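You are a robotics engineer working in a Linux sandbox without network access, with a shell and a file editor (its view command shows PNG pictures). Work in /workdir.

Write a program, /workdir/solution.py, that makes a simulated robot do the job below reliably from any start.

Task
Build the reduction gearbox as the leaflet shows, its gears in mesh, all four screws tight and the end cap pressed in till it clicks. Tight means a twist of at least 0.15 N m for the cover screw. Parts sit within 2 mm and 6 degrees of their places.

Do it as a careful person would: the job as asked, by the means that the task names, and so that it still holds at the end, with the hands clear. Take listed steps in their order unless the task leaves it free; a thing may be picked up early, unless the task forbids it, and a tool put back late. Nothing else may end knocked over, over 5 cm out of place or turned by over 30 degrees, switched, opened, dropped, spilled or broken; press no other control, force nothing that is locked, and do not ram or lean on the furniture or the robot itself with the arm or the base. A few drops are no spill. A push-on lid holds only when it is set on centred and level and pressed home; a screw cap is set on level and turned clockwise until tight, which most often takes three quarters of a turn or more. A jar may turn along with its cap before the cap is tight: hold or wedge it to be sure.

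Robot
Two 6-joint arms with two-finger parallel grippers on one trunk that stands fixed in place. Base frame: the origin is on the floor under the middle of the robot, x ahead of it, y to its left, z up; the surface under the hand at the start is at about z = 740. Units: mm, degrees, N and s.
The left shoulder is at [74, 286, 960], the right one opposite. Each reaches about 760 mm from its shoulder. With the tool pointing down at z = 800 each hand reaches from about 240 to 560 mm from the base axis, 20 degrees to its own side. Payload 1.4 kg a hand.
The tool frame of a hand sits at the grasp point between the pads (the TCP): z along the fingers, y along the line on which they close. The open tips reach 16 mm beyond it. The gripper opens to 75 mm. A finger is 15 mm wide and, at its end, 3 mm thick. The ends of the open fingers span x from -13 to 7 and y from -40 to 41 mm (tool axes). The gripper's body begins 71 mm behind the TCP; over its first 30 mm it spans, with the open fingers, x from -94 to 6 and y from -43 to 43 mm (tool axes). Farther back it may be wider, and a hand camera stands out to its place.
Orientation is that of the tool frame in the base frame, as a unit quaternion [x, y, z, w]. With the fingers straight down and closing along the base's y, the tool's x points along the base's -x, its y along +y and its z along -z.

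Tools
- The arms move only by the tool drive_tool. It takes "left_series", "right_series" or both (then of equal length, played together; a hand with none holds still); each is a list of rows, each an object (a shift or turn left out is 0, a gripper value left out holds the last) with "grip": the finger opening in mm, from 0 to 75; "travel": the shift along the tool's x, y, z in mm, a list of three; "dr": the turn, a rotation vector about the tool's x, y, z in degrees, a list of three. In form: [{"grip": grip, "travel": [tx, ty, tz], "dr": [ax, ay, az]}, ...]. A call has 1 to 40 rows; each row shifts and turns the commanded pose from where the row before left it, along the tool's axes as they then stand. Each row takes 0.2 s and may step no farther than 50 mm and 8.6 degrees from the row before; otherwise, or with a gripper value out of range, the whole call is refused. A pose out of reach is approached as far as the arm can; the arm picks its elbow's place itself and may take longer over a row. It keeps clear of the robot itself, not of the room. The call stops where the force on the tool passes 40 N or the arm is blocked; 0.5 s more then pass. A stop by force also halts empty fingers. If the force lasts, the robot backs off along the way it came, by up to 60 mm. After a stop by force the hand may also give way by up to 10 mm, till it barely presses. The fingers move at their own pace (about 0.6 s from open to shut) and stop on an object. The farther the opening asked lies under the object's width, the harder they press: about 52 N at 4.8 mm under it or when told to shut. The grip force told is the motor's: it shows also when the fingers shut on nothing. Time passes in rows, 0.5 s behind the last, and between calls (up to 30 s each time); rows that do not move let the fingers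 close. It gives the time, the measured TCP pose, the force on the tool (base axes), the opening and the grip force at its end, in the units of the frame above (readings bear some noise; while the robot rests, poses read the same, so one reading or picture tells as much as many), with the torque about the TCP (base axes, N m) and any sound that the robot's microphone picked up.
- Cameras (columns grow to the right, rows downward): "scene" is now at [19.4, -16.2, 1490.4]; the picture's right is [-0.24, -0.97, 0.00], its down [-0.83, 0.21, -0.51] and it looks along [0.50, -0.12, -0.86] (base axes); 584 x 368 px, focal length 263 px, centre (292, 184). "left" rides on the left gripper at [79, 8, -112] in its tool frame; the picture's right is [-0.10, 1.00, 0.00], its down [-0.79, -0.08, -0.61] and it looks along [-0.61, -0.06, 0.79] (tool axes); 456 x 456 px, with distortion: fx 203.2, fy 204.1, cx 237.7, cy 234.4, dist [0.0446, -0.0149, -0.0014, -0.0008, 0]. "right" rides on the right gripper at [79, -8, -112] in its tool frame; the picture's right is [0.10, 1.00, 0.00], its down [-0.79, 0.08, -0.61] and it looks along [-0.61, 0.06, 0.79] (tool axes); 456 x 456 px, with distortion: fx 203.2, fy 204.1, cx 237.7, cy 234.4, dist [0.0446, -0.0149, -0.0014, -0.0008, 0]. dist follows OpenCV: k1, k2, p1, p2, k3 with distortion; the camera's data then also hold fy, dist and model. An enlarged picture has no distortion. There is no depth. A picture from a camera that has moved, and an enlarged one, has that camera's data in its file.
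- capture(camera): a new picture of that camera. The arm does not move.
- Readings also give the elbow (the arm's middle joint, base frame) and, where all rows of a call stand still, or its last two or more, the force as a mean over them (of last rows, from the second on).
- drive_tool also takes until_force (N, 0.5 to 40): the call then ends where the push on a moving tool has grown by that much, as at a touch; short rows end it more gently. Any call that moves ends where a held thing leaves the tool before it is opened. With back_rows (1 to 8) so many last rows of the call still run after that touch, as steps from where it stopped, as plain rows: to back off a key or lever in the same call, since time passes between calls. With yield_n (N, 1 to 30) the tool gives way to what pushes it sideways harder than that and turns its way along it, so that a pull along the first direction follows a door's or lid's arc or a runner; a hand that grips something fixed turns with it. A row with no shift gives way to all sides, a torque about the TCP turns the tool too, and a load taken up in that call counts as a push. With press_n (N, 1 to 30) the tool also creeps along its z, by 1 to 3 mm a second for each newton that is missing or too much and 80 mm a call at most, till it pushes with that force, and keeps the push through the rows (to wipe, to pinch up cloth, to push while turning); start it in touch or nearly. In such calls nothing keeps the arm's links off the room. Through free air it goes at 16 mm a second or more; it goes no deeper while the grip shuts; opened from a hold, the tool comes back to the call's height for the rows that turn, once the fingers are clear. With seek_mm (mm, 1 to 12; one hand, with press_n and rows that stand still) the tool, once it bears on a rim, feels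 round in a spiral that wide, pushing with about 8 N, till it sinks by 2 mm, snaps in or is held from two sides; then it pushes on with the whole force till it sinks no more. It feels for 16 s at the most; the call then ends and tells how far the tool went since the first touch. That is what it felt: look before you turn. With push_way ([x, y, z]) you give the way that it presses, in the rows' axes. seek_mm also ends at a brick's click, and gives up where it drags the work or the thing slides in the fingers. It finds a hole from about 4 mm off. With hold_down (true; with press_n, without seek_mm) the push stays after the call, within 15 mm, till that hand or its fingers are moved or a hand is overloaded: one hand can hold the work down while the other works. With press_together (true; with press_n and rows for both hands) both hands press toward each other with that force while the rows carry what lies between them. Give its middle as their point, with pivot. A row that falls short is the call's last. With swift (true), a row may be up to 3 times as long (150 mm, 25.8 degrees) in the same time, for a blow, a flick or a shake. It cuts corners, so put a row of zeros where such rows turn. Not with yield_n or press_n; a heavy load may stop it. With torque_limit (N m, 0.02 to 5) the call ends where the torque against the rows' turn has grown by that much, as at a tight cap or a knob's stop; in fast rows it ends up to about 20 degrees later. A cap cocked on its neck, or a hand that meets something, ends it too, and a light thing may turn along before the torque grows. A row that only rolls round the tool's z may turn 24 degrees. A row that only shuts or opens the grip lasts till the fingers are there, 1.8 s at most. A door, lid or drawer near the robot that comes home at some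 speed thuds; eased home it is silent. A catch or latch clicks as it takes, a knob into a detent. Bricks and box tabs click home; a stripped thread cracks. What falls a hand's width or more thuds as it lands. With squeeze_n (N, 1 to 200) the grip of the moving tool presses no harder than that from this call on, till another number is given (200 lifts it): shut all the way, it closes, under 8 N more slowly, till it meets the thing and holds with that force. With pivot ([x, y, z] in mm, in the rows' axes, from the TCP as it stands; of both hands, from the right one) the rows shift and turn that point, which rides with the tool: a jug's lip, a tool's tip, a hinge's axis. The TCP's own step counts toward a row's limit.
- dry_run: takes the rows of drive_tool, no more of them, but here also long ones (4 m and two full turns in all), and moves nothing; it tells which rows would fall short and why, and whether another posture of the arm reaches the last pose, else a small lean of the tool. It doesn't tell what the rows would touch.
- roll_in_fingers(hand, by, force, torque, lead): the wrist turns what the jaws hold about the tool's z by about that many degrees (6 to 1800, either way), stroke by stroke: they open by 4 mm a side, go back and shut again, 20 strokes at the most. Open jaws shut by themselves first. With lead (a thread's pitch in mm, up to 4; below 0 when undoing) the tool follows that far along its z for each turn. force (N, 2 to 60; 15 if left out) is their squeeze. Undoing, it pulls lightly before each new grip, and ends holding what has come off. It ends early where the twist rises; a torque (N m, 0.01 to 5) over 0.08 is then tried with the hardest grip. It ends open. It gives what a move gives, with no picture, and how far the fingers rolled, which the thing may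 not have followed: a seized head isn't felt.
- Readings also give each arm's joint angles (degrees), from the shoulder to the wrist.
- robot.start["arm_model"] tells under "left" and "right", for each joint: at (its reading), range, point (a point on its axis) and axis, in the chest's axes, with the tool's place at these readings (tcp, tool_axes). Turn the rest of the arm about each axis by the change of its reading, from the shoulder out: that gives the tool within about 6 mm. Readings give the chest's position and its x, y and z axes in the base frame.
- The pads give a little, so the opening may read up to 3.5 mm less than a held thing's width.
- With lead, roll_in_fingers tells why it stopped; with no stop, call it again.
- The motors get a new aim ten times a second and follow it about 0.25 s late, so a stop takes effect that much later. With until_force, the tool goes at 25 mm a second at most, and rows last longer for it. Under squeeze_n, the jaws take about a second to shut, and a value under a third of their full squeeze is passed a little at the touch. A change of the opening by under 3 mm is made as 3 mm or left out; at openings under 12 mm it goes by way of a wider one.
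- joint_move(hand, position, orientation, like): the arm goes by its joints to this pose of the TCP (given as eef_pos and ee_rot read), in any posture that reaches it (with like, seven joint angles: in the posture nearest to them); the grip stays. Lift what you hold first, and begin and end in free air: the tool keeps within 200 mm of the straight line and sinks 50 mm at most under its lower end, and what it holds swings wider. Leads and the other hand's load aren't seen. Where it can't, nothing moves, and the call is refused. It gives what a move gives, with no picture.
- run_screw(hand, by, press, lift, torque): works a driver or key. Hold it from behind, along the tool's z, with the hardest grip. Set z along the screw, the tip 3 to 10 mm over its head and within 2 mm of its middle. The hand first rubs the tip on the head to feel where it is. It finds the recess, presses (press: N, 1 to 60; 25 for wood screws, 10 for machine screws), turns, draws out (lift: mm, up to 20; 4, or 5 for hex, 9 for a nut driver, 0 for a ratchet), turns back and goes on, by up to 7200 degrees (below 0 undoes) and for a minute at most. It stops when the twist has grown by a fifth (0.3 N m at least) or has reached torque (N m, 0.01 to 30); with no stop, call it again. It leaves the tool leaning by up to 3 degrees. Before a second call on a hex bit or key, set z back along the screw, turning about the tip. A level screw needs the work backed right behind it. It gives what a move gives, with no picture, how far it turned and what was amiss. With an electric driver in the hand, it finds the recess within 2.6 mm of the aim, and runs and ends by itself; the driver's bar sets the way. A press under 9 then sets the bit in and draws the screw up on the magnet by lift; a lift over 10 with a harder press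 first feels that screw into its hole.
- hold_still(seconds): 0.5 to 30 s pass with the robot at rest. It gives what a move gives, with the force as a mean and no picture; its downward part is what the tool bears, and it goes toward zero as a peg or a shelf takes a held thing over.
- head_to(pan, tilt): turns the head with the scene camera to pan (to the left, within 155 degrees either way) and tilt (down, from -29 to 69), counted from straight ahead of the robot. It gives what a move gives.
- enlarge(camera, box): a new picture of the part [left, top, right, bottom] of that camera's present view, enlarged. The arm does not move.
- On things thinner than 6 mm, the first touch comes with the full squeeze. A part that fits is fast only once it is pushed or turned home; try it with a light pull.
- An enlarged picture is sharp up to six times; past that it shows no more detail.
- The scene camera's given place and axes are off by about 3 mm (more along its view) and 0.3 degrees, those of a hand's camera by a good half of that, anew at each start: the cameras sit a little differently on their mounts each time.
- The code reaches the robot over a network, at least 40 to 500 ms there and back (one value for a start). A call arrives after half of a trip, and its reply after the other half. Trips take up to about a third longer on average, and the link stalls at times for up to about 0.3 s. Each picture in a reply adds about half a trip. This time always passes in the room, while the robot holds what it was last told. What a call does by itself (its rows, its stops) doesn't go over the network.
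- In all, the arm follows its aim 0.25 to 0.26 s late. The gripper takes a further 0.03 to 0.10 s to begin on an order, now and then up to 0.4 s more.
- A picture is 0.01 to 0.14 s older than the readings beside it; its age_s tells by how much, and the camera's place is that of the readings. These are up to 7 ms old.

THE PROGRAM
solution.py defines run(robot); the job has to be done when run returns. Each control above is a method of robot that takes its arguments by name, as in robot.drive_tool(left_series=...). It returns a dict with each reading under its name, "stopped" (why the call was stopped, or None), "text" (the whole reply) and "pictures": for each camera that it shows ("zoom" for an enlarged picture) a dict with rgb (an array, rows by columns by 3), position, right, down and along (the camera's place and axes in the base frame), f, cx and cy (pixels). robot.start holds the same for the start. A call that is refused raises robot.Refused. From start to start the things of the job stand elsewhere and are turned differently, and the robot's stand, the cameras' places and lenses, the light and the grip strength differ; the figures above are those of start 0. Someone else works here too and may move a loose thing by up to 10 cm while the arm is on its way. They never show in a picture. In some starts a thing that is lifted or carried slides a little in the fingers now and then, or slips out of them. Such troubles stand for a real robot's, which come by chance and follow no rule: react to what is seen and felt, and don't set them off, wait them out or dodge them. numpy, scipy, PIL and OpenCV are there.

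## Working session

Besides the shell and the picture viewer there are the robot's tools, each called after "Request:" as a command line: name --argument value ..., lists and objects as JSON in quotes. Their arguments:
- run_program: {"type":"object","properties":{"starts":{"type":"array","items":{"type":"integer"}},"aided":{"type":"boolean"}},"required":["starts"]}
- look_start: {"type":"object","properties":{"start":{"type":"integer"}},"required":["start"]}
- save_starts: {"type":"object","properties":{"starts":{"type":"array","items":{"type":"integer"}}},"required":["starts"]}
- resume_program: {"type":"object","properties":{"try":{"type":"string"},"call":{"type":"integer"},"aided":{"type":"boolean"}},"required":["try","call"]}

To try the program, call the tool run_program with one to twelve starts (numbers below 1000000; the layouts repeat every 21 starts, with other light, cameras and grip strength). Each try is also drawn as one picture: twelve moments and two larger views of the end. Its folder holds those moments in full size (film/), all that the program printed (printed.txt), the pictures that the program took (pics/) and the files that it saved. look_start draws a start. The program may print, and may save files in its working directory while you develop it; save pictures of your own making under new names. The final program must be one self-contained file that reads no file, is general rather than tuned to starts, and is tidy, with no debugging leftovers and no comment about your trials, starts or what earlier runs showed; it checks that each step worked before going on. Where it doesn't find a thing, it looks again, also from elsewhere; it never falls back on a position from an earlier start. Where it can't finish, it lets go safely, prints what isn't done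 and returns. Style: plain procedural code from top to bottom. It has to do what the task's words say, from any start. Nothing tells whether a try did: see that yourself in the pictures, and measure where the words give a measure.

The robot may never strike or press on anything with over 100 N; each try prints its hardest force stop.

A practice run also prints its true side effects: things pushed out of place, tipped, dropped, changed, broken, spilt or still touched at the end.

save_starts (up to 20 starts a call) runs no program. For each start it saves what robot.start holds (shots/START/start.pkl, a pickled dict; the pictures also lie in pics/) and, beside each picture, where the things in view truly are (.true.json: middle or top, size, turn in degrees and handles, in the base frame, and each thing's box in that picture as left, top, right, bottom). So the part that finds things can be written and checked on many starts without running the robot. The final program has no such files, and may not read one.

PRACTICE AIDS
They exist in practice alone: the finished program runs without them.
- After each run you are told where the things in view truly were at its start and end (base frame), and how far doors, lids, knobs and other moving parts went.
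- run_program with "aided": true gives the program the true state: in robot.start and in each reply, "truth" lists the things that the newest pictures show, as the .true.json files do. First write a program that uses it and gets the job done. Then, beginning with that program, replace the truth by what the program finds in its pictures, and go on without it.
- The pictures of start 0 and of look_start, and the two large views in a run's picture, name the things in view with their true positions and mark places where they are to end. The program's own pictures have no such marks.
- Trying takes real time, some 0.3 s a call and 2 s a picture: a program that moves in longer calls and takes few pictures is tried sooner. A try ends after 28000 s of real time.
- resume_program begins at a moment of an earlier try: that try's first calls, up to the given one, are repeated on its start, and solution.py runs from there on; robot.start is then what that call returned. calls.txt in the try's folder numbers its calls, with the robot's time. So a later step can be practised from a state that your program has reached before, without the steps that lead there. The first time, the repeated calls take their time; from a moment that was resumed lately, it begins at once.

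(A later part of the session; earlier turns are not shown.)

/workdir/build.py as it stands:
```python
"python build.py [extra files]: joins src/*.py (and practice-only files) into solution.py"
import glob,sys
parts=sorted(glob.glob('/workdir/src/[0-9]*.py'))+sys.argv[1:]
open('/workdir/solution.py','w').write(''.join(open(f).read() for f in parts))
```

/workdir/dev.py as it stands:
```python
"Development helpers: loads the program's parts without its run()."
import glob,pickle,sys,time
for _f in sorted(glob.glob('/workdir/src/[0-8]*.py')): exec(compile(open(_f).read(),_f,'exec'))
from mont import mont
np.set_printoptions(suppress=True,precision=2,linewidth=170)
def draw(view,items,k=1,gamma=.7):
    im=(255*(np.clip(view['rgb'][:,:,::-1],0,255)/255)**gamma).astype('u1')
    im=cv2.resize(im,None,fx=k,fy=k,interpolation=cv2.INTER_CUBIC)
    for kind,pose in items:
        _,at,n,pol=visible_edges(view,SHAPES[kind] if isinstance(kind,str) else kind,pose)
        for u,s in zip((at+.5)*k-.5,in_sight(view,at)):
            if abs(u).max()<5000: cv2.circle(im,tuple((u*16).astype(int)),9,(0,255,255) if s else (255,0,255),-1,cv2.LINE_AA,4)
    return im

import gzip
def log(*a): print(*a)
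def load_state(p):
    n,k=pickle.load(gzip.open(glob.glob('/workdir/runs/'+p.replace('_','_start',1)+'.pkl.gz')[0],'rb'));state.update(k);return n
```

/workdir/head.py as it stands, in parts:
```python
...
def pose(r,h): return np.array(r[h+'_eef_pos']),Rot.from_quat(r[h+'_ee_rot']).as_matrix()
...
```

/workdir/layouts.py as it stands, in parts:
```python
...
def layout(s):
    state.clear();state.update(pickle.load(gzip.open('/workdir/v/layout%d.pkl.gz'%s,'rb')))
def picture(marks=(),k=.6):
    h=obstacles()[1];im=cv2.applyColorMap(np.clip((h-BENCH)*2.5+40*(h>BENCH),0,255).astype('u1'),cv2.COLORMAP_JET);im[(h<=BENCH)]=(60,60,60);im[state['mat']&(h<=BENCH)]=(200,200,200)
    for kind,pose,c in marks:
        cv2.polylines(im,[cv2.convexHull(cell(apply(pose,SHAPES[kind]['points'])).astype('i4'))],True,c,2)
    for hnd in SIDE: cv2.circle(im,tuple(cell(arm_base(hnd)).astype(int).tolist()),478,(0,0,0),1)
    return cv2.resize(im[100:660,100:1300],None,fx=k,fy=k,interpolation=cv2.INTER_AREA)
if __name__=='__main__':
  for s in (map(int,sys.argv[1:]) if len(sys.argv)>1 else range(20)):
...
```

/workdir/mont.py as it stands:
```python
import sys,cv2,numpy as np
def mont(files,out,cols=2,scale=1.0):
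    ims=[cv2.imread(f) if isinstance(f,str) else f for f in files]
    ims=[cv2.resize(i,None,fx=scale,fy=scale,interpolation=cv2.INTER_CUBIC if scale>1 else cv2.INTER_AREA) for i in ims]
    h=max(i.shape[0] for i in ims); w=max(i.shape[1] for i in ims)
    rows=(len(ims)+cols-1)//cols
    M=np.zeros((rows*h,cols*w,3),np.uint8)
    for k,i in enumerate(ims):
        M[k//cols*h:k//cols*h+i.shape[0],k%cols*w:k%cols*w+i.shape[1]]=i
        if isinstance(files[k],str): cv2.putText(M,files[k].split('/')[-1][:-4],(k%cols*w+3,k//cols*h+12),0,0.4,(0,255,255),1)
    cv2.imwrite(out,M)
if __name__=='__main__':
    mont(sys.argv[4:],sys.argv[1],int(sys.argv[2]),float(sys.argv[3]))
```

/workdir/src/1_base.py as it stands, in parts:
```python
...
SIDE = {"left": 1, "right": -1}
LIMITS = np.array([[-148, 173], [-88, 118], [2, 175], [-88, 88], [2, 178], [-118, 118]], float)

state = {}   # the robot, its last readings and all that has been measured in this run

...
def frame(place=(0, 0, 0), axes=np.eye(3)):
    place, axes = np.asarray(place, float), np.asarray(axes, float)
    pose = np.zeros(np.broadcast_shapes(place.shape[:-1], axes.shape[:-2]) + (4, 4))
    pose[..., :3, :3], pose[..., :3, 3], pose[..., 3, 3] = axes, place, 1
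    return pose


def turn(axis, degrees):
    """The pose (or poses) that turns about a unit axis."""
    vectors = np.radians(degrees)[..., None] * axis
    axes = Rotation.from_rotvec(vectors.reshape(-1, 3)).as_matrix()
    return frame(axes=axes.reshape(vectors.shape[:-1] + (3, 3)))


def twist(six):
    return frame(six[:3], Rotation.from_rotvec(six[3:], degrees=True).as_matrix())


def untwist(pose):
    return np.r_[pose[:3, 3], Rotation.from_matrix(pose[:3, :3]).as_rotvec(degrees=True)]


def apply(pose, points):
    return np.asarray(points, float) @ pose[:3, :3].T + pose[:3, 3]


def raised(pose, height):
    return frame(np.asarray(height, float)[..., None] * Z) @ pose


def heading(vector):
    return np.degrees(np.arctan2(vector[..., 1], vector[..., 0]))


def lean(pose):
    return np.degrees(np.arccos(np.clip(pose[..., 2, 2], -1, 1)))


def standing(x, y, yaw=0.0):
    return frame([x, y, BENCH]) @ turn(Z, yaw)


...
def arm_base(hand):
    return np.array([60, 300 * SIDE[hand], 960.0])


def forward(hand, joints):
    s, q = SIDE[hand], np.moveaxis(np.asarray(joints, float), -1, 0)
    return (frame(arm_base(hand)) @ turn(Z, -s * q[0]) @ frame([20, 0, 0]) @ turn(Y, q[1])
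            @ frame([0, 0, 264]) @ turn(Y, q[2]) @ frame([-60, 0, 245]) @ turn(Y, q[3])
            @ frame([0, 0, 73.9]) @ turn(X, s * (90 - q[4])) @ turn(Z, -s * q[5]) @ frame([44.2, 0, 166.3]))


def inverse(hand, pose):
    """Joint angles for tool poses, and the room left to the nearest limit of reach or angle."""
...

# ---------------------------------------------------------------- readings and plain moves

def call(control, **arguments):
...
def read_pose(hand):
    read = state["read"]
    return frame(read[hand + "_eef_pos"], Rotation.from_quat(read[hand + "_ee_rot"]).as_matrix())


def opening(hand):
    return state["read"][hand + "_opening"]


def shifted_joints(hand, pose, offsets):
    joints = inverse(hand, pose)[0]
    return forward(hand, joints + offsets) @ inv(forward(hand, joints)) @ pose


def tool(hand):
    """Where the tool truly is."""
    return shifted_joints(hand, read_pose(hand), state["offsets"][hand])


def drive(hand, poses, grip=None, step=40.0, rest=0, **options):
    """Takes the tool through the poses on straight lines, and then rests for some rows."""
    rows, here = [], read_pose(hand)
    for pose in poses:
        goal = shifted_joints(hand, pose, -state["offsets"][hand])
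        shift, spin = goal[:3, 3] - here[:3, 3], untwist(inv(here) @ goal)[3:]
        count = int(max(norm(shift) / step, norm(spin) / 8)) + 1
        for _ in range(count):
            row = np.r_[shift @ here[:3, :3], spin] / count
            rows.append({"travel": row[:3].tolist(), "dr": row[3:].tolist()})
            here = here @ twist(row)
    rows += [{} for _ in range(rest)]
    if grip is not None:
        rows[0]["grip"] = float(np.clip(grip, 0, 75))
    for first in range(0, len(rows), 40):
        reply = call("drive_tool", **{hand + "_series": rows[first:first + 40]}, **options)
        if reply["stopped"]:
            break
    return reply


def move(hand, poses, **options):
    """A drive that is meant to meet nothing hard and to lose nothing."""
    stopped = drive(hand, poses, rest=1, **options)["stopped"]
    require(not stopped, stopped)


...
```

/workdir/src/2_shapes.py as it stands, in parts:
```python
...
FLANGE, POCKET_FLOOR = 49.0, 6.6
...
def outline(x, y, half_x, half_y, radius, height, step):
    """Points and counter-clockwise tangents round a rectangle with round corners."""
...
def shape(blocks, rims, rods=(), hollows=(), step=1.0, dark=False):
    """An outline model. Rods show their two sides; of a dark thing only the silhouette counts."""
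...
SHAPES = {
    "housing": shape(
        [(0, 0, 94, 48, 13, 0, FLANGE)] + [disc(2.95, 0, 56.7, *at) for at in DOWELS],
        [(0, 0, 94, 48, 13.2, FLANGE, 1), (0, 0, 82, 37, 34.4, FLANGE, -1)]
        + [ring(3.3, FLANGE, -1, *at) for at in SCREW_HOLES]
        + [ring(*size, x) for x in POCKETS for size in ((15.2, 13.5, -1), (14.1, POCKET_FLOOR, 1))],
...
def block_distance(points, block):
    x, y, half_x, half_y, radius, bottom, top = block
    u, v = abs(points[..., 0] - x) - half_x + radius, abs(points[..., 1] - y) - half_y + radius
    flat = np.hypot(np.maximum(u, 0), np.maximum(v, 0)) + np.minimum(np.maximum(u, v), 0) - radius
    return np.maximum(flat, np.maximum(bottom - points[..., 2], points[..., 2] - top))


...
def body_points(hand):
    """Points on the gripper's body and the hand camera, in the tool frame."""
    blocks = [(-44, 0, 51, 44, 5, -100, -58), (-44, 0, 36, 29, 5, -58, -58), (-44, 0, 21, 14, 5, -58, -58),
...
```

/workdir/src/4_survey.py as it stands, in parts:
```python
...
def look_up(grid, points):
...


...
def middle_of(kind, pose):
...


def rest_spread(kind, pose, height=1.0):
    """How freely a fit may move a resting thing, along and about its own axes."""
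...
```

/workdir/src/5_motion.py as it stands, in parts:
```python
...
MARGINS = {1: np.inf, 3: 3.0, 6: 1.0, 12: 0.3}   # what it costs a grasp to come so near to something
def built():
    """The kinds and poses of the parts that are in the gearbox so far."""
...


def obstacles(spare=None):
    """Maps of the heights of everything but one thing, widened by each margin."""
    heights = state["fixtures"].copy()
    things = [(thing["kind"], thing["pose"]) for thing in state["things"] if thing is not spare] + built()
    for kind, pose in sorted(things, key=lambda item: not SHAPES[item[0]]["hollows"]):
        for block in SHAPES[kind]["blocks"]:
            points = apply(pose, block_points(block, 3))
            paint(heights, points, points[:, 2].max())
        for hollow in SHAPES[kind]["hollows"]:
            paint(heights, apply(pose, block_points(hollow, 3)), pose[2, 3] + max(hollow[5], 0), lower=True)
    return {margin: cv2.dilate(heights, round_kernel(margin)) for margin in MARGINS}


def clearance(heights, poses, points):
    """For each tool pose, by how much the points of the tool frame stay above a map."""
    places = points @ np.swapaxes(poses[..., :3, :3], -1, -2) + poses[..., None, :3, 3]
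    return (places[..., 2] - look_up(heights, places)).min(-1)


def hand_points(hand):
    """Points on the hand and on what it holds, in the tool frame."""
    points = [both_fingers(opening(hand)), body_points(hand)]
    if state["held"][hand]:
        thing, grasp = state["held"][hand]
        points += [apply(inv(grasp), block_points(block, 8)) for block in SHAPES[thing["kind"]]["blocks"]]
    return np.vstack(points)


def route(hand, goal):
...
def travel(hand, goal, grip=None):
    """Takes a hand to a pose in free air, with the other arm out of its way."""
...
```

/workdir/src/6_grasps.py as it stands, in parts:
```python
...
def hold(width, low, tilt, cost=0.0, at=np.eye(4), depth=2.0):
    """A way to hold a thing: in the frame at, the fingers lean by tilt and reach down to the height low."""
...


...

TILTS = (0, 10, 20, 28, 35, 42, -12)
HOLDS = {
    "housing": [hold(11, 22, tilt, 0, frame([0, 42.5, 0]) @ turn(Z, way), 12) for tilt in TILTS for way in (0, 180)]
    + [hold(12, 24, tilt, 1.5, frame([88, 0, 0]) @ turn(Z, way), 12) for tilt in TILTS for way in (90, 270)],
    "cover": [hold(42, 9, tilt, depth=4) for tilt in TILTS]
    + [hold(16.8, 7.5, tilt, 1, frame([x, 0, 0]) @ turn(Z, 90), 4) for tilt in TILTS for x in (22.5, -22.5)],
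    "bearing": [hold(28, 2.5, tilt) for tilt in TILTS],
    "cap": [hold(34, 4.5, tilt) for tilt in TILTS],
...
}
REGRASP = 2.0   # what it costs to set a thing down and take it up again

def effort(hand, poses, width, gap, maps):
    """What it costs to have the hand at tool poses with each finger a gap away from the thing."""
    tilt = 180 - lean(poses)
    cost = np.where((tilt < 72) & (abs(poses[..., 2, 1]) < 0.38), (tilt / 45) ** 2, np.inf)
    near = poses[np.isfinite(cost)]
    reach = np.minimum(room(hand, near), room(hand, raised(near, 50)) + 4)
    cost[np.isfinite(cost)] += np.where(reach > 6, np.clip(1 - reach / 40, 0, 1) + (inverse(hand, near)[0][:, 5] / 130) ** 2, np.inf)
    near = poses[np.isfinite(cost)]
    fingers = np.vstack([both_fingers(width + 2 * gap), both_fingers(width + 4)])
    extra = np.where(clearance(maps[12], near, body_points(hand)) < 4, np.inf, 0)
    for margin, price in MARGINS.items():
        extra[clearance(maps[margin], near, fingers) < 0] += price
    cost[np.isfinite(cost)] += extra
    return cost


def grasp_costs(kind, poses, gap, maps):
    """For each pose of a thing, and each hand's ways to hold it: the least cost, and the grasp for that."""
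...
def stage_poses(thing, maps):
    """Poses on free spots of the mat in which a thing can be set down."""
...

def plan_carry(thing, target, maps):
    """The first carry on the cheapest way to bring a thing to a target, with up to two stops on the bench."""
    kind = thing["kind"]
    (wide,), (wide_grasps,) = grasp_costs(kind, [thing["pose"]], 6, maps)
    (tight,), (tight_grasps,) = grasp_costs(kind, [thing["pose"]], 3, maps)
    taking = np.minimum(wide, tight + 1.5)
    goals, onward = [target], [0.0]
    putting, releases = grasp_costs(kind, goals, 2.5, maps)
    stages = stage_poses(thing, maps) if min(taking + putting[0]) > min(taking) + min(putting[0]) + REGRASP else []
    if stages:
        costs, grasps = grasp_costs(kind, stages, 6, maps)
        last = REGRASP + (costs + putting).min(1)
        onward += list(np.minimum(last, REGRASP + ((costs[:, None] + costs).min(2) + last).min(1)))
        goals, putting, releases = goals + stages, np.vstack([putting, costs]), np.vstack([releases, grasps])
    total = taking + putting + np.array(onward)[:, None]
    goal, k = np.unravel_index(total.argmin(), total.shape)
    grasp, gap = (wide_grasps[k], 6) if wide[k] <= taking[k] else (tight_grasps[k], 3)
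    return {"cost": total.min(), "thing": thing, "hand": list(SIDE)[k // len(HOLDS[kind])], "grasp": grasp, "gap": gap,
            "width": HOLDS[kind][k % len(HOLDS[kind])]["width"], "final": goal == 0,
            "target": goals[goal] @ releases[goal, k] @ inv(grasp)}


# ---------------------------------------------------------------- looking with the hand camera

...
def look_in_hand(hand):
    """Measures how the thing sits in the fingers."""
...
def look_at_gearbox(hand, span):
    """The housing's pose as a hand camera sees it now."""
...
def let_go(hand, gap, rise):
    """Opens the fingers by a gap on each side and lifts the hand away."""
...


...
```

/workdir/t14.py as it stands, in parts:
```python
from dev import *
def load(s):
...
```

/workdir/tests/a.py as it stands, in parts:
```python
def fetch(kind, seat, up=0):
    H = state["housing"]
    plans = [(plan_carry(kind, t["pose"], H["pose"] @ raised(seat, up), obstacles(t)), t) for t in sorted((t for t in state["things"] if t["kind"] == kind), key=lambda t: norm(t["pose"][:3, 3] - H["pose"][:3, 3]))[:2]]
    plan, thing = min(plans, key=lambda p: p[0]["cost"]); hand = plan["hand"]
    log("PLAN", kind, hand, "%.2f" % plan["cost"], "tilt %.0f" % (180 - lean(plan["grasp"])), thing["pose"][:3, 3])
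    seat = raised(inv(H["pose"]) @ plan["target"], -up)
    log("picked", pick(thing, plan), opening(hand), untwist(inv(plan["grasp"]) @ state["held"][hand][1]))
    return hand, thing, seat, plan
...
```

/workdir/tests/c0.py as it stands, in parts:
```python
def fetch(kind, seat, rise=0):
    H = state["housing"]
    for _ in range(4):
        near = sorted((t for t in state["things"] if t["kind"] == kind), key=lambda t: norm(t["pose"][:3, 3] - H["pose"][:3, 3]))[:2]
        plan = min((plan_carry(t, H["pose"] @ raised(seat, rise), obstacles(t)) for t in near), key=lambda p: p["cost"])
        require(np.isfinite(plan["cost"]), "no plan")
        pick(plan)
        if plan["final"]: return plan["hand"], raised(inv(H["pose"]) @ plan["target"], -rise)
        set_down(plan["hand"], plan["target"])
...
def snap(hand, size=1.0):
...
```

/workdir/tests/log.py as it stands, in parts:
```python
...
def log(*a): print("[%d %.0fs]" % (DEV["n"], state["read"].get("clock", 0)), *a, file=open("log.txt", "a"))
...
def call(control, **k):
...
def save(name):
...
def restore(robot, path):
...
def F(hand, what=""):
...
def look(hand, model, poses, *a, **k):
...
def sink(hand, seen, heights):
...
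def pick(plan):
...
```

```bash
cd /workdir; cat > t20.py <<'E'
from layouts import *
ims=[]
for s in range(20):
    layout(s);c=[t for t in state['things'] if t['kind']=='cover'][0]
    (k,),_=grasp_costs('cover',[c['pose']],6,obstacles(c));k=k.reshape(2,-1);H=HOLDS['cover']
    def best(w):
        r=[(round(180-lean(H[i]['pose'])),h) for h in (0,1) for i in range(len(H)) if H[i]['width']==w and np.isfinite(k[h,i])]
        return min(r) if r else None
    print(s,c['pose'][:2,3].round(),'yaw %.0f'%(heading(c['pose'][:3,0])%180),[(int(norm((c['pose'][:3,3]-arm_base(h))[:2])),int(heading(c['pose'][:3,3]-arm_base(h)))) for h in SIDE],'boss',best(42),'web',best(16.8))
    im=picture(k=.36);cv2.putText(im,str(s),(4,16),0,.6,(255,255,255),2);ims.append(im)
mont(ims,'v/a.png',4,1)
E
python t20.py
```

```text
0 [ 607. -382.] yaw 105 [(874, -51), (553, -8)] boss (12, 1) web (20, 1)
1 [ 570. -268.] yaw 102 [(763, -48), (511, 3)] boss (0, 1) web None
2 [ 719. -312.] yaw 4 [(899, -42), (659, -1)] boss (42, 1) web None
3 [ 580. -308.] yaw 110 [(800, -49), (520, 0)] boss (0, 1) web (10, 1)
4 [ 570. -392.] yaw 177 [(860, -53), (518, -10)] boss None web (0, 1)
5 [ 687. -358.] yaw 100 [(909, -46), (630, -5)] boss None web (35, 1)
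6 [ 607. -436.] yaw 121 [(917, -53), (563, -13)] boss (28, 1) web (20, 1)
7 [ 556. -373.] yaw 103 [(835, -53), (501, -8)] boss (0, 1) web (10, 1)
8 [ 578. -262.] yaw 95 [(764, -47), (519, 4)] boss (0, 1) web (10, 1)
9 [ 665. -436.] yaw 58 [(952, -50), (620, -12)] boss None web (35, 1)
10 [ 601. -275.] yaw 96 [(788, -46), (541, 2)] boss None web None
11 [ 571. -445.] yaw 78 [(903, -55), (531, -15)] boss None web (20, 1)
12 [ 593. -308.] yaw 88 [(809, -48), (533, 0)] boss None web (20, 1)
13 [ 644. -310.] yaw 77 [(844, -46), (584, 0)] boss None web (28, 1)
14 [657. -60.] yaw 86 [(696, -31), (643, 21)] boss None web (42, 1)
15 [ 700. -446.] yaw 4 [(982, -49), (656, -12)] boss None web None
16 [ 732. -291.] yaw 0 [(895, -41), (672, 0)] boss None web None
17 [ 649. -221.] yaw 96 [(786, -41), (594, 7)] boss None web (28, 1)
18 [ 610. -376.] yaw 95 [(871, -50), (555, -7)] boss None web (20, 1)
19 [ 636. -366.] yaw 79 [(880, -49), (579, -6)] boss None web None
```

View /workdir/v/a.png

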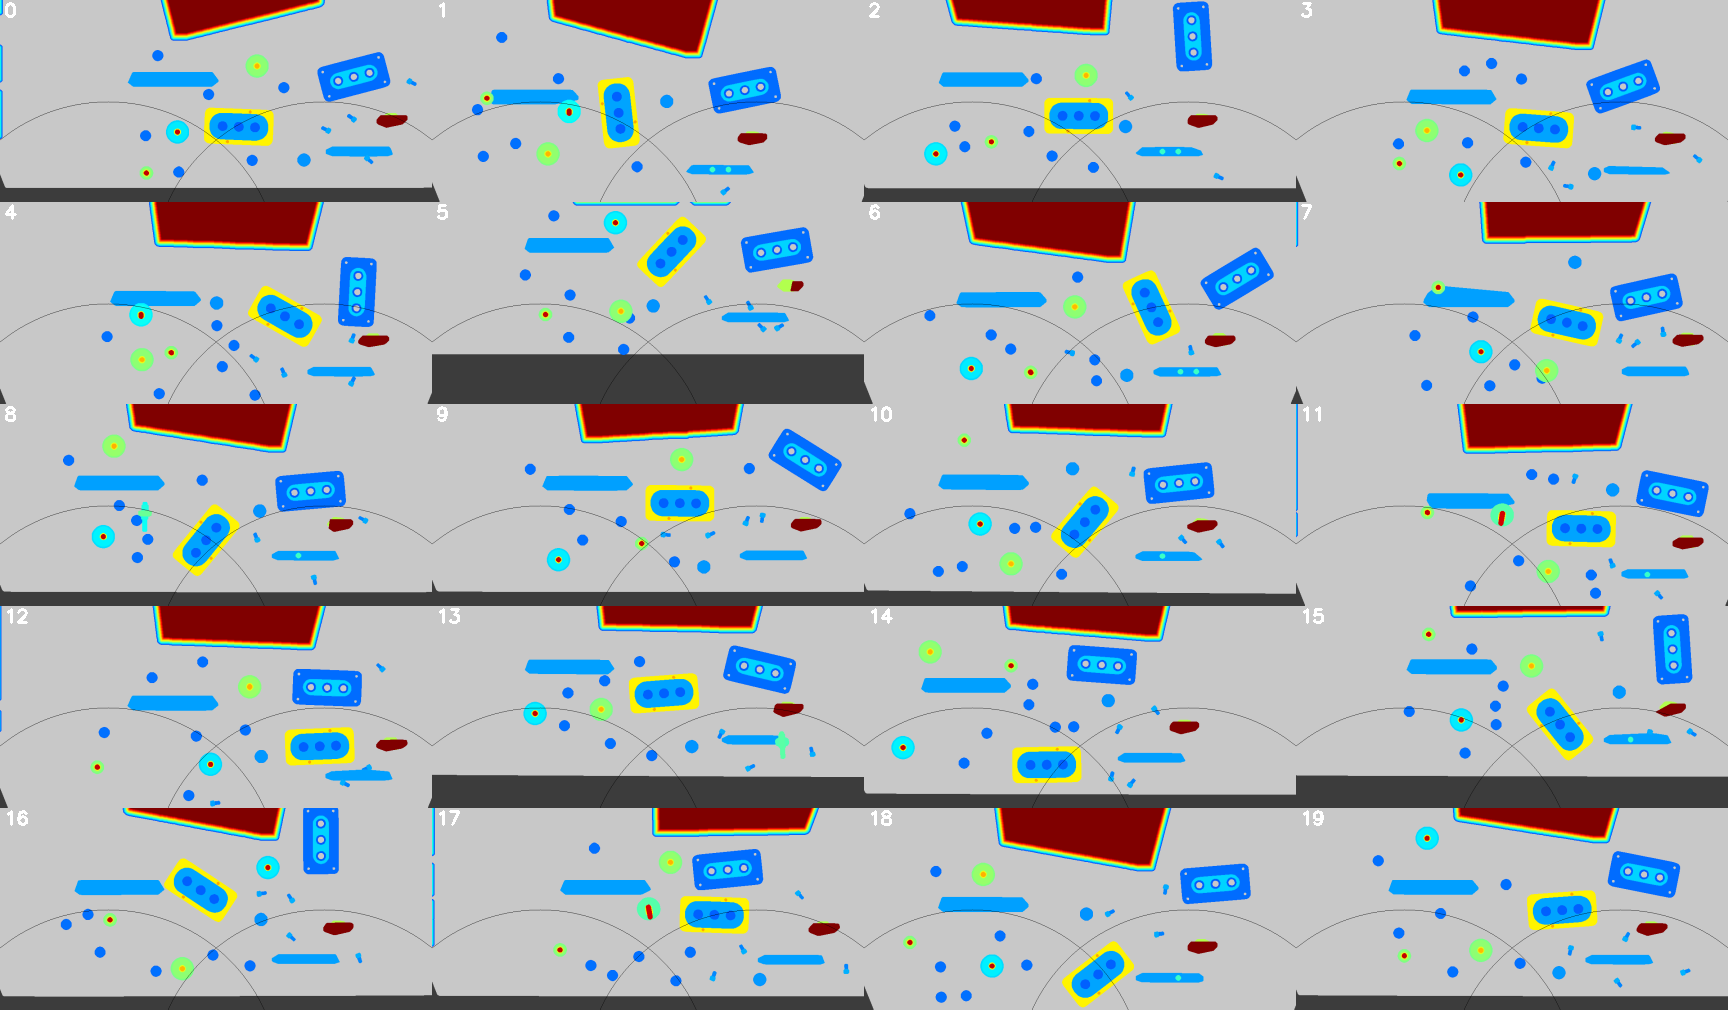

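```bash
cd /workdir; cat > tests/d.py <<'E'
@guarded
def run(robot):
    restore(robot, "/workdir/runs/014_start35/cal.pkl.gz")
    H = state["housing"]; maps = obstacles(H)
    (c,), (g,) = grasp_costs("housing", [H["pose"]], 6, maps); k = c.argmin(); n = len(HOLDS["housing"])
    plan = {"thing": H, "hand": list(SIDE)[k // n], "grasp": g[k], "gap": 6, "width": HOLDS["housing"][k % n]["width"]}
    hand = plan["hand"]; pick(plan); save("gripped")
    cmd = read_pose(hand); data = []
    def go(six):
        nonlocal cmd
        m = int(max(norm(six[:3]) / 20, norm(six[3:]) / 6)) + 1
        r = call("drive_tool", **{hand + "_series": [{"travel": list(six[:3] / m), "dr": list(six[3:] / m)}] * m + [{}] * 3})
        for _ in range(m): cmd = cmd @ twist(six / m)
        data.append((cmd, read_pose(hand), {k: v for k, v in r.items() if k.startswith(hand)}, r["stopped"]))
    go(np.zeros(6))
    for i, a in enumerate((14, 14, 7, 4, 4, 10)):
        for s in (1, -2, 1): go(np.eye(6)[i] * a * s)
    rng = np.random.default_rng(0)
    for _ in range(8):
        six = rng.uniform(-1, 1, 6) * [14, 14, 6, 4, 4, 8]
        go(six); go(untwist(inv(twist(six))))
    pickle.dump((hand, data), open("stiff.pkl", "wb"))
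E
python build.py tests/log.py tests/c0.py tests/d.py
```

```text
(no output)
```

Request:
resume_program --try "014_start35" --call 30

```text
start 35: the program ran to its end; ended at 157 s after 42 calls; force stops 0; side effects: gb housing is still touched; picture: runs/018_start35/film.png
truly, at the start (base frame, mm): gearbox housing middle [380.0, 93.0, 769.0], turned -89.0 degrees; sealed bearing middle [548.0, 143.0, 744.0], turned -41.0 degrees; sealed bearing middle [486.0, 18.0, 744.0], turned 74.0 degrees; sealed bearing middle [468.0, 260.0, 744.0], turned -33.0 degrees; sealed bearing middle [485.0, 69.0, 744.0], turned -78.0 degrees; sealed bearing middle [384.0, 322.0, 744.0], turned 75.0 degrees; sealed bearing middle [604.0, 133.0, 744.0], turned 98.0 degrees; output shaft middle [427.0, 492.0, 780.0], turned -99.0 degrees; cluster gear shaft middle [694.0, 418.0, 768.0], turned -47.0 degrees; input pinion shaft middle [655.0, 193.0, 780.0], turned 80.0 degrees; gearbox cover middle [655.0, -59.0, 749.0], turned 86.0 degrees; end cap middle [559.0, -78.0, 746.0], turned 104.0 degrees; cover screw middle [480.0, -106.0, 745.0], turned 100.0 degrees; cover screw middle [349.0, -87.0, 745.0], turned -67.0 degrees; cover screw middle [330.0, -143.0, 745.0], turned -93.0 degrees; cover screw middle [532.0, -210.0, 745.0], turned 166.0 degrees
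truly, at the end (base frame, mm): gearbox housing middle [383.0, 89.0, 769.0], turned -87.0 degrees; sealed bearing middle [486.0, 18.0, 744.0], turned 74.0 degrees; sealed bearing middle [485.0, 69.0, 744.0], turned -78.0 degrees; output shaft middle [427.0, 492.0, 780.0], turned -99.0 degrees; cluster gear shaft middle [694.0, 418.0, 768.0], turned -47.0 degrees; input pinion shaft middle [655.0, 193.0, 780.0], turned 80.0 degrees; gearbox cover middle [655.0, -59.0, 749.0], turned 86.0 degrees; end cap middle [559.0, -78.0, 746.0], turned 104.0 degrees; cover screw middle [349.0, -87.0, 745.0], turned -67.0 degrees; red hex key middle [490.0, -290.0, 796.0], turned -90.0 degrees
```

```bash
cd /workdir; cat runs/018_start35/log.txt; cat > t21.py <<'E'
from dev import *
hand,data=pickle.load(open('runs/018_start35/stiff.pkl','rb'))
print(list(data[0][2]))
def jac(hand,q):
    P=forward(hand,q);J=[]
    for d in np.eye(6)*1e-3:
        Q=forward(hand,q+d);J.append(np.r_[(Q-P)[:3,3]/1000,Rotation.from_matrix(Q[:3,:3]@P[:3,:3].T).as_rotvec()]/np.radians(1e-3))
    return np.array(J).T
D=[];T=[]
for cmd,rd,r,st in data:
    q=inverse(hand,rd)[0];dq=np.radians(inverse(hand,cmd)[0]-q)
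    w=np.r_[r[hand+'_contact_force'],r[hand+'_wrist_torque']]
    D.append(dq);T.append(-jac(hand,q).T@w)
D=np.array(D);T=np.array(T)
for j in range(6):
    a,b=np.polyfit(D[:,j],T[:,j],1);print(j,'K %.1f off %.2f rms %.3f range %.2f'%(a,b,np.std(T[:,j]-a*D[:,j]-b),np.ptp(T[:,j])))
E
python t21.py
```

```text
[30 75s] PICK housing left
[33 90s]  look housing q 0.77 [-0.08  0.45 -0.16  0.35  0.33 -0.08]
[35 92s]  look housing q 0.75 [-0.13  0.47 -0.3   0.11 -0.11  0.03]
[37 96s]  picked 10.9 49.8 [ 0.2  -0.11  0.54 -0.3  -0.16 -0.08]
[37 96s] saved gripped
['left_eef_pos', 'left_ee_rot', 'left_contact_force', 'left_mean force', 'left_wrist_torque', 'left_opening', 'left_grip_force', 'left_joint angles', 'left_elbow', "left joints allow a turn about the tool's z of"]
0 K 265.8 off 0.08 rms 0.510 range 5.57
1 K 224.8 off 1.08 rms 1.064 range 7.66
2 K 238.2 off -1.22 rms 1.175 range 7.84
3 K 22.4 off 0.03 rms 0.611 range 2.82
4 K 13.8 off -0.05 rms 0.141 range 1.34
5 K 9.3 off -0.04 rms 0.073 range 2.40
```

```bash
cd /workdir; cat >> t21.py <<'E'
print(data[0][2])
for d,t,x in zip(D,T,data): print(np.degrees(d).round(2),t.round(2),x[3] or '')
E
python t21.py | tail -37
```

```text
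5 K 9.3 off -0.04 rms 0.073 range 2.40
{'left_eef_pos': [335.1, 83.7, 777.2], 'left_ee_rot': [0.704, 0.709, -0.022, 0.021], 'left_contact_force': [1.6, -2.9, 1.6], 'left_mean force': [1.63, -2.34, 0.48], 'left_wrist_torque': [0.36, 0.3, 0.13], 'left_opening': 10.9, 'left_grip_force': 50.0, 'left_joint angles': [42.2, 35.0, 0.0, 107.1, 35.6, 87.3, -47.3], 'left_elbow': [187.0, 185.1, 1176.0], "left joints allow a turn about the tool's z of": [70.0, -170.0]}
[0. 0. 0. 0. 0. 0.] [-0.32  0.64  1.07  0.26  0.07 -0.08] 
[-0.33  0.04  0.46  1.    2.03 -0.51] [-2.44  1.49  1.71  0.62  0.69 -0.09] 
[ 0.28 -0.55  0.23 -1.95 -1.53  0.57] [ 1.79 -0.98 -2.51 -1.21 -0.66 -0.03] 
[-0.22 -0.51  0.75 -0.79 -0.49 -0.29] [-0.91  1.05  2.1   0.94  0.22  0.03] 
[-0.56 -0.26  0.06 -2.13  1.1  -0.59] [-2.61 -0.34 -1.92 -1.12  0.32 -0.18] 
[ 0.47 -0.28  0.48  1.4  -0.84  0.79] [ 2.11  0.69  2.31  1.1  -0.36  0.12] 
[ 0.08 -0.09  0.13 -0.17  0.34  0.07] [ 0.15 -0.26 -1.3  -0.64 -0.1  -0.05] 
[-0.15  0.59  0.49 -1.43  0.1   0.1 ] [-0.03  3.8   0.58 -1.15 -0.06 -0.15] 
[ 0.01 -0.95  0.03  0.68  0.22  0.01] [-0.04 -3.13 -0.46  1.22 -0.11  0.09] 
[ 0.01 -0.24  0.34 -0.34  0.22  0.1 ] [-0.01  0.12  0.23  0.21  0.02  0.04] 
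[-0.14 -0.22  0.19 -0.19 -0.56 -0.42] [-0.72 -0.33 -1.76 -0.89 -0.31 -0.15] 
[ 0.21 -0.05  0.38 -0.66  1.26  0.44] [ 1.35  0.42  1.32  0.37 -0.12  0.08] 
[-0.03  0.12 -0.1   0.08  0.35  0.12] [ 0.08  0.12 -1.22 -0.71  0.   -0.08] 
[ 0.18  0.07 -0.04 -0.08  0.75  0.26] [-0.07 -0.65 -1.58 -0.62  0.13 -0.09] 
[-0.23 -0.42  0.74 -0.81 -0.57 -0.18] [-0.69  0.57  1.17  0.59  0.06 -0.01] 
[-0.08  0.05 -0.06  0.11  0.35  0.07] [ 0.49 -0.43 -1.48 -0.75 -0.04 -0.11] 
[ 0.28 -0.15  0.39  0.35  0.33 -7.15] [ 1.93  0.69  1.48  0.63  0.01 -1.27] 
[-0.35 -0.09  0.05 -0.47  0.37  7.06] [-2.39 -0.15 -0.8  -0.43  0.07  1.13] 
[-0.04 -0.36  0.65 -0.27  0.09 -0.93] [ 0.03  0.19  0.76  0.47 -0.01 -0.11] 
[ 0.41 -0.79  0.68  0.87  1.84 -3.05] [ 1.48 -1.37  0.9   1.06  0.44 -0.49] 
[-0.42 -0.21  0.33 -1.19  0.19  1.63] [-1.65  0.19 -1.08 -0.53  0.07  0.22] 
[-0.39  0.01  0.42  0.1   0.96  2.83] [-2.94  1.44 -0.19 -0.34  0.26  0.39] 
[ 0.24 -0.25  0.69  1.22  0.32 -3.14] [ 0.83  1.06  2.17  0.82  0.21 -0.58] 
[ 0.54  0.42  0.61  3.98  0.97 -2.65] [ 1.87  4.11  5.09  1.61  0.12 -0.4 ] 
[ 0.14 -0.13  0.48  1.06  0.56 -2.42] [ 1.39 -0.26  0.01 -0.16  0.13 -0.45] 
[ 0.49 -0.88  0.38  1.12  0.56 -2.68] [ 2.63 -2.71 -0.27  0.83  0.06 -0.46] 
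[ 0.06  0.06  0.17  0.9   0.94 -0.97] [ 0.3  -0.17 -0.23 -0.43  0.2  -0.4 ] 
[-0.15  0.28  1.02  0.49 -0.25 -3.55] [-0.36  4.11  1.56 -0.37 -0.13 -0.64] 
[-0.12 -0.26  0.59  0.49  0.46 -1.29] [ 0.41  0.36  1.56  0.7   0.08 -0.18] 
[-0.38 -0.55  0.25  2.3   0.4   0.75] [-1.27 -3.55 -2.76 -0.33  0.09  0.  ] 
[ 0.04 -0.24  0.59  0.43  1.04 -0.98] [ 0.59  0.81  1.53  0.92  0.14 -0.17] 
[-0.42  0.39  0.45 -1.92  1.58  0.67] [-1.64  3.59  0.86 -0.65  0.28  0.09] 
[-0.07 -0.37  0.78  0.29  0.68 -1.24] [ 0.3   0.74  2.05  0.83 -0.01 -0.11] 
[-0.12 -0.41  0.52  2.11 -0.66 -3.35] [-0.51  0.99  1.81  1.04 -0.19 -0.52] 
[ 0.17 -0.07  0.28  0.79  1.29 -0.94] [ 0.79  0.25  0.31  0.17  0.04 -0.21] 
```

```bash
cd /workdir; python - <<'E'
p='/workdir/src/1_base.py';s=open(p).read()
s=s.replace('''LIMITS = np.array([[-148, 173], [-88, 118], [2, 175], [-88, 88], [2, 178], [-118, 118]], float)
''','''LIMITS = np.array([[-148, 173], [-88, 118], [2, 175], [-88, 88], [2, 178], [-118, 118]], float)
STIFFNESS = np.radians([250, 250, 250, 11, 11, 9.5])   # of the joints, in N m a degree
''')
s=s.replace('''# ---------------------------------------------------------------- readings and plain moves
''','''def jacobian(hand, pose):
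    """For each joint, the tool's shift in metres and its turn in radians for a radian of it."""
    joints = inverse(hand, pose)[0]
    here = forward(hand, joints)
    moves = np.array([untwist(inv(here) @ moved) for moved in forward(hand, joints + 0.01 * np.eye(6))])
    return np.c_[moves[:, :3] @ here[:3, :3].T * np.degrees(0.1), moves[:, 3:] @ here[:3, :3].T * 100]


def straining(hand, pose, load):
    """What to command so that the soft arm stands at a pose and exerts a force and a torque there."""
    return shifted_joints(hand, pose, jacobian(hand, pose) @ load / STIFFNESS)


# ---------------------------------------------------------------- readings and plain moves
''')
s=s.replace('''def drive(hand, poses, grip=None, step=40.0, rest=0, **options):
    """Takes the tool through the poses on straight lines, and then rests for some rows."""
    rows, here = [], read_pose(hand)
''','''def drive(hand, poses, grip=None, step=40.0, rest=0, start=None, **options):
    """Takes the tool through the poses on straight lines, and then rests for some rows. The rows
    count from where the tool is, which makes up for its lag, or else from a commanded start."""
    rows, here = [], read_pose(hand) if start is None else shifted_joints(hand, start, -state["offsets"][hand])
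''')
open(p,'w').write(s)

p='/workdir/src/5_motion.py';s=open(p).read()
s=s.replace('''def obstacles(spare=None):
    """Maps of the heights of everything but one thing, widened by each margin."""
    heights = state["fixtures"].copy()
    things = [(thing["kind"], thing["pose"]) for thing in state["things"] if thing is not spare] + built()
''','''def obstacles(*spared):
    """Maps of the heights of everything but some things, widened by each margin."""
    heights = state["fixtures"].copy()
    things = [(thing["kind"], thing["pose"]) for thing in state["things"] if id(thing) not in map(id, spared)] + built()
''')
s=s.replace('''def clearance(heights, poses, points):
    """For each tool pose, by how much the points of the tool frame stay above a map."""
    places = points @ np.swapaxes(poses[..., :3, :3], -1, -2) + poses[..., None, :3, 3]
    return (places[..., 2] - look_up(heights, places)).min(-1)
''','''def clearance(heights, poses, points):
    """For each pose, by how much the points of its frame stay above a map."""
    places = apply(poses, points)
    return (places[..., 2] - look_up(heights, places)).min(-1)


def crowding(maps, poses, points):
    """For each pose, the cost of how near the points of its frame come to other things."""
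    cost = np.zeros(poses.shape[:-2])
    near = cost == 0
    for margin, price in sorted(MARGINS.items(), reverse=True):
        near[near] = clearance(maps[margin], poses[near], points) < 0
        cost[near] += price
    return cost
''')
open(p,'w').write(s)

p='/workdir/src/1_base.py';s=open(p).read()
s=s.replace('''    return np.asarray(points, float) @ pose[:3, :3].T + pose[:3, 3]
''','''    """Points of a frame in the frame above; for several poses, one set of points for each."""
    shift = pose[..., None, :3, 3] if pose.ndim > 2 else pose[:3, 3]
    return np.asarray(points, float) @ np.swapaxes(pose[..., :3, :3], -1, -2) + shift
''')
open(p,'w').write(s)

p='/workdir/src/6_grasps.py';s=open(p).read()
s=s.replace('''    "housing": [hold(11, 22, tilt, 0, frame([0, 42.5, 0]) @ turn(Z, way), 12) for tilt in TILTS for way in (0, 180)]
    + [hold(12, 24, tilt, 1.5, frame([88, 0, 0]) @ turn(Z, way), 12) for tilt in TILTS for way in (90, 270)],
    "cover": [hold(42, 9, tilt, depth=4) for tilt in TILTS]
    + [hold(16.8, 7.5, tilt, 1, frame([x, 0, 0]) @ turn(Z, 90), 4) for tilt in TILTS for x in (22.5, -22.5)],
''','''    "cover": [hold(42, 9, tilt, depth=4) for tilt in TILTS],
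''')
s=s.replace('''REGRASP = 2.0 ''','''SLIDING_HOLDS = {
    "housing": wall_holds(11, 22, 12, [(0, 42.5, 0, 0), (35, 42.5, 0, 1), (-35, 42.5, 0, 1), (88, 0, 90, 1.5)]),
    "cover": wall_holds(42, 9, 4, [(0, 0, 0, 0), (35, 0, 0, 0.3)])
    + wall_holds(8.5, 9, 4, [(45 + 17.5 * np.sin(angle), 17.5 * np.cos(angle), -np.degrees(angle), 1)
                             for angle in np.radians(np.arange(0, 181, 20))]),
}
REGRASP = 2.0 ''')
s=s.replace('''TILTS = (0, 10, 20, 28, 35, 42, -12)
''','''def wall_holds(width, low, depth, places):
    """Ways to pinch a wall of the housing or the cover; a place is (x, y, the wall's heading, cost)."""
    return [hold(width, low, tilt, cost, turn(Z, half) @ frame([x, y, 0]) @ turn(Z, angle + way), depth)
            for x, y, angle, cost in places for half in (0, 180) for way in (0, 180) for tilt in TILTS[:-1]]


TILTS = (0, 10, 20, 28, 35, 42, -12)
''')
s=s.replace('''    extra = np.where(clearance(maps[12], near, body_points(hand)) < 4, np.inf, 0)
    for margin, price in MARGINS.items():
        extra[clearance(maps[margin], near, fingers) < 0] += price
    cost[np.isfinite(cost)] += extra
''','''    hitting = clearance(maps[12], near, body_points(hand)) < 4
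    cost[np.isfinite(cost)] += np.where(hitting, np.inf, crowding(maps, near, fingers))
''')
a=s.index('def plan_carry');b=s.index('# ---------------------------------------------------------------- looking with')
s=s[:a]+'''def plan_carry(thing, targets, maps):
    """The first carry on the cheapest way to bring a thing to one of some targets, with up to two stops on the bench."""
    kind = thing["kind"]
    (wide,), (wide_grasps,) = grasp_costs(kind, [thing["pose"]], 6, maps)
    (tight,), (tight_grasps,) = grasp_costs(kind, [thing["pose"]], 3, maps)
    taking = np.minimum(wide, tight + 1.5)
    goals, onward = targets, [0.0] * len(targets)
    putting, releases = grasp_costs(kind, goals, 2.5, maps)
    stages = stage_poses(thing, maps) if (taking + putting).min() > taking.min() + putting.min() + REGRASP else []
    if stages:
        costs, grasps = grasp_costs(kind, stages, 6, maps)
        last = REGRASP + (costs + putting.min(0)).min(1)
        onward += list(np.minimum(last, REGRASP + ((costs[:, None] + costs).min(2) + last).min(1)))
        goals, putting, releases = goals + stages, np.vstack([putting, costs]), np.vstack([releases, grasps])
    total = taking + putting + np.array(onward)[:, None]
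    goal, k = np.unravel_index(total.argmin(), total.shape)
    grasp, gap = (wide_grasps[k], 6) if wide[k] <= taking[k] else (tight_grasps[k], 3)
    return {"cost": total.min(), "thing": thing, "hand": list(SIDE)[k // len(HOLDS[kind])], "grasp": grasp, "gap": gap,
            "width": HOLDS[kind][k % len(HOLDS[kind])]["width"], "final": goal < len(targets),
            "target": goals[goal] @ releases[goal, k] @ inv(grasp)}


def plan_slide(thing, unfitness):
    """The cheapest straight slide of the housing or the cover to a place that is fit for the work."""
    kind, model = thing["kind"], SHAPES[thing["kind"]]
    loose = [other for other in state["things"] if not SHAPES[other["kind"]]["hollows"]]
    maps, rim = obstacles(thing, *loose), outline(*model["blocks"][0][:5], 1, 8)[0]
    steps = np.mgrid[-280:41:20, -240:241:20, -75:76:15].reshape(3, -1).T[:, None] * np.linspace(0, 1, 11)[:, None]
    paths = frame(steps * [1, 1, 0]) @ thing["pose"] @ turn(Z, steps[..., 2])
    cost = 2 * norm(steps[:, -1] / [100, 100, 60], axis=1) + crowding(maps, paths[:, 1:], rim).max(1)
    cost[~look_up(state["mat"], apply(paths[:, -1], rim * 1.1)).all(1)] = np.inf
    cost[np.isfinite(cost)] += unfitness(paths[np.isfinite(cost), -1], maps)
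    spots = np.array([middle_of(other["kind"], other["pose"]) for other in loose]).reshape(-1, 3)
    sizes = np.array([max(block[2] for block in SHAPES[other["kind"]]["blocks"]) for other in loose])
    in_way = (block_distance(apply(inv(paths), spots), model["blocks"][0][:5] + (-99, 99)) < sizes + 14).any(1)
    cost += REGRASP * in_way.sum(1)
    best = np.argsort(cost)[:150]
    plans = [{"cost": np.inf}]
    for hand in SIDE:
        ways = SLIDING_HOLDS[kind]
        starting = effort(hand, thing["pose"] @ np.array([way["pose"] for way in ways]), ways[0]["width"], 6, maps)
        for way in (ways[k] for k in np.argsort(starting + [way["cost"] for way in ways])[:25] if np.isfinite(starting[k])):
            total = cost[best] + way["cost"] + 2 * effort(hand, paths[best, ::2] @ way["pose"], way["width"], 6, maps).max(1)
            k = best[total.argmin()]
            plans.append({"cost": total.min(), "thing": thing, "hand": hand, "grasp": way["pose"], "gap": 6,
                          "width": way["width"], "path": paths[k], "in way": [loose[n] for n in np.flatnonzero(in_way[k])]})
    return min(plans, key=lambda plan: plan["cost"])


'''+s[b:]
s+='''

def slide(plan):
    """Pinches the housing or the cover and drags it along a path, with a level force that grows as needed."""
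    hand, thing = plan["hand"], plan["thing"]
    pick(plan)
    command = aim = tool(hand)
    goal = plan["path"][-1] @ inv(thing["pose"]) @ command
    load, level = np.zeros(6), [0, 1, 5]
    for _ in range(40):
        here = tool(hand)
        left, lag = (np.r_[(pose - here)[:2, 3], untwist(pose @ inv(here))[5]] for pose in (goal, aim))
        if norm(left / [6, 6, 3]) < 1 or norm(load[:2]) > 32 or abs(load[5]) > 2.6:
            break
        give = jacobian(hand, here)[:, level]
        load[level] += np.linalg.solve(give.T / np.degrees(STIFFNESS) @ give, lag * [0.001, 0.001, np.radians(1)])
        left *= max(0, 1 - 1 / norm(left / [18, 18, 7]))
        aim = frame([-left[0], -left[1], 0]) @ frame(goal[:3, 3], (turn(Z, -left[2]) @ goal)[:3, :3])
        command, start = straining(hand, aim, load), command
        if drive(hand, [command], step=12, rest=1, start=start)["stopped"]:
            command = tool(hand)
            break
    drive(hand, [tool(hand)], step=12, rest=2, start=command)
    let_go(hand, 6, 45)
    thing["pose"] = standing(*thing["pose"][:2, 3], heading(thing["pose"][:3, 0]))
'''
open(p,'w').write(s)
p='/workdir/tests/c0.py';s=open(p).read()
s=s.replace('plan_carry(t, H["pose"] @ raised(seat, rise), obstacles(t))','plan_carry(t, [H["pose"] @ raised(seat, rise)], obstacles(t))')
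open(p,'w').write(s)
E
cat > t22.py <<'E'
from layouts import *
def lifting(poses,maps): return 2*grasp_costs('cover',poses,6,maps)[0].min(1)
def report(p,t0):
    if not np.isfinite(p['cost']): print('  none');return []
    d=inv(p['path'][0])@p['path'][-1]
    print('  ',p['hand'],'%.1f'%p['cost'],'move',(p['path'][-1]-p['path'][0])[:2,3],'yaw %.0f'%heading(d[:3,0]),'w',p['width'],'at',p['grasp'][:2,3].round(),'tilt %.0f'%(180-lean(p['grasp'])),[t['kind'] for t in p['in way']],'%.1fs'%(time.time()-t0))
    return [(p['thing']['kind'],p['path'][-1],(0,0,255))]
if __name__=='__main__':
  load_state('017_35/shafts');c=[t for t in state['things'] if t['kind']=='cover'][0];t0=time.time();report(plan_slide(c,lifting),t0)
  for s in (5,9,10,12,15,16,17,19):
    layout(s);c=[t for t in state['things'] if t['kind']=='cover'][0];print(s,end='');t0=time.time();report(plan_slide(c,lifting),t0)
E
python t22.py
```

```text
   right 7.0 move [-20. -60.] yaw -30 w 8.5 at [-63.   3.] tilt 42 [] 1.7s
5   right 6.4 move [-20.  20.] yaw 45 w 8.5 at [63.  3.] tilt 42 [] 1.4s
9   right 6.2 move [-40.   0.] yaw -30 w 8.5 at [57. 14.] tilt 42 [] 1.5s
10   right 3.7 move [-40.   0.] yaw 15 w 8.5 at [62.  4.] tilt 20 [] 2.8s
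12   right 3.3 move [-40.   0.] yaw 0 w 8.5 at [-62.   4.] tilt 20 [] 2.9s
15   right 7.2 move [-20.  60.] yaw -15 w 8.5 at [-63.  -4.] tilt 42 [] 1.2s
16   right 5.4 move [-40.   0.] yaw 0 w 8.5 at [-56. -14.] tilt 42 [] 2.0s
17   right 7.0 move [-20. -80.] yaw -45 w 8.5 at [-58.  13.] tilt 35 [] 2.5s
19   right 5.6 move [-60.  20.] yaw 15 w 8.5 at [61.  7.] tilt 35 [] 2.0s
```

```bash
cd /workdir; cat >> tests/log.py <<'E'
_straining = straining
def straining(hand, pose, load):
    log(" strain", load, "at", tool(hand)[:3, 3].round(1), "aim-here", (pose - tool(hand))[:3, 3].round(1), untwist(pose @ inv(tool(hand)))[3:].round(1), "F", state["read"][hand + "_contact_force"], "open", opening(hand))
    return _straining(hand, pose, load)
E
cat > tests/c.py <<'E'
def lifting(poses,maps): return 2*grasp_costs('cover',poses,6,maps)[0].min(1)
@guarded
def run(robot):
    restore(robot, "/workdir/runs/017_start35/shafts.pkl.gz")
    c = [t for t in state["things"] if t["kind"] == "cover"][0]
    plan = plan_slide(c, lifting); slide(plan); log("slid", c["pose"][:3, 3], heading(c["pose"][:3, 0]), "want", plan["path"][-1][:3, 3], heading(plan["path"][-1][:3, 0]))
    p = look(plan["hand"], SHAPES["cover"], [c["pose"] @ turn(Z, a) for a in (0, -8, 8, -16, 16)], 25, rest_spread("cover", c["pose"], 4))
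    c["pose"] = standing(*p[:2, 3], heading(p[:3, 0]))
    save("slid")
    hand, seat = fetch("cover", frame([0, 0, FLANGE]))
    H = state["housing"]
    travel(hand, raised(H["pose"] @ seat @ frame([-70, 0, 0]) @ state["held"][hand][1], 52)); F(hand)
    look_in_hand(hand); snap(hand)
    save("cover_aside")
    S = look_at_gearbox(hand, 20) @ seat
    move(hand, [raised(S, 45) @ state["held"][hand][1]], step=15); snap(hand)
    move(hand, [raised(S, 12) @ state["held"][hand][1]], step=8); snap(hand)
    save("over_cover")
    sink(hand, S, (4, -1)); snap(hand)
E
python build.py tests/log.py tests/c0.py tests/c.py
```

```text
(no output)
```

Request:
resume_program --try "017_start35" --call 181

```text
start 35: the program ran to its end; ended at 342 s after 32 calls; force stops 0; side effects: gb cover is still touched; picture: runs/019_start35/film.png
truly, at the start (base frame, mm): gearbox housing middle [380.0, 93.0, 769.0], turned -89.0 degrees; sealed bearing middle [548.0, 143.0, 744.0], turned -41.0 degrees; sealed bearing middle [486.0, 18.0, 744.0], turned 74.0 degrees; sealed bearing middle [468.0, 260.0, 744.0], turned -33.0 degrees; sealed bearing middle [485.0, 69.0, 744.0], turned -78.0 degrees; sealed bearing middle [384.0, 322.0, 744.0], turned 75.0 degrees; sealed bearing middle [604.0, 133.0, 744.0], turned 98.0 degrees; output shaft middle [427.0, 492.0, 780.0], turned -99.0 degrees; cluster gear shaft middle [694.0, 418.0, 768.0], turned -47.0 degrees; input pinion shaft middle [655.0, 193.0, 780.0], turned 80.0 degrees; gearbox cover middle [655.0, -59.0, 749.0], turned 86.0 degrees; end cap middle [559.0, -78.0, 746.0], turned 104.0 degrees; cover screw middle [480.0, -106.0, 745.0], turned 100.0 degrees; cover screw middle [349.0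, -87.0, 745.0], turned -67.0 degrees; cover screw middle [330.0, -143.0, 745.0], turned -93.0 degrees; cover screw middle [532.0, -210.0, 745.0], turned 166.0 degrees
truly, at the end (base frame, mm): gearbox housing middle [380.0, 93.0, 769.0], turned -89.0 degrees; sealed bearing middle [381.0, 48.0, 751.0], turned -67.0 degrees; sealed bearing middle [380.0, 93.0, 751.0], turned 98.0 degrees; sealed bearing middle [468.0, 260.0, 744.0], turned -33.0 degrees; sealed bearing middle [384.0, 322.0, 744.0], turned 75.0 degrees; sealed bearing middle [604.0, 133.0, 744.0], turned 98.0 degrees; output shaft middle [379.0, 138.0, 788.0], turned -151.0 degrees; cluster gear shaft middle [380.0, 92.0, 776.0], turned -74.0 degrees; input pinion shaft middle [381.0, 48.0, 788.0], turned 62.0 degrees; gearbox cover middle [378.0, 15.0, 842.0], turned 90.0 degrees; end cap middle [559.0, -78.0, 746.0], turned 104.0 degrees; cover screw middle [480.0, -106.0, 745.0], turned 100.0 degrees; cover screw middle [349.0, -87.0, 745.0], turned -67.0 degrees; cover screw middle [330.0, -143.0, 745.0], turned -93.0 degrees; cover screw middle [532.0, -210.0, 745.0], turned 166.0 degrees; red hex key middle [490.0, -290.0, 796.0], turned -90.0 degrees
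n.py", line 1114, in look_at_gearbox
    require(seen is not None, "the gearbox isn't seen where it was")
    ~~~~~~~^^^^^^^^^^^^^^^^^^^^^^^^^^^^^^^^^^^^^^^^^^^^^^^^^^^^^^^^^
  File "solution.py", line 28, in require
    raise Trouble(trouble)
<run_path>.Trouble: the gearbox isn't seen where it was
```

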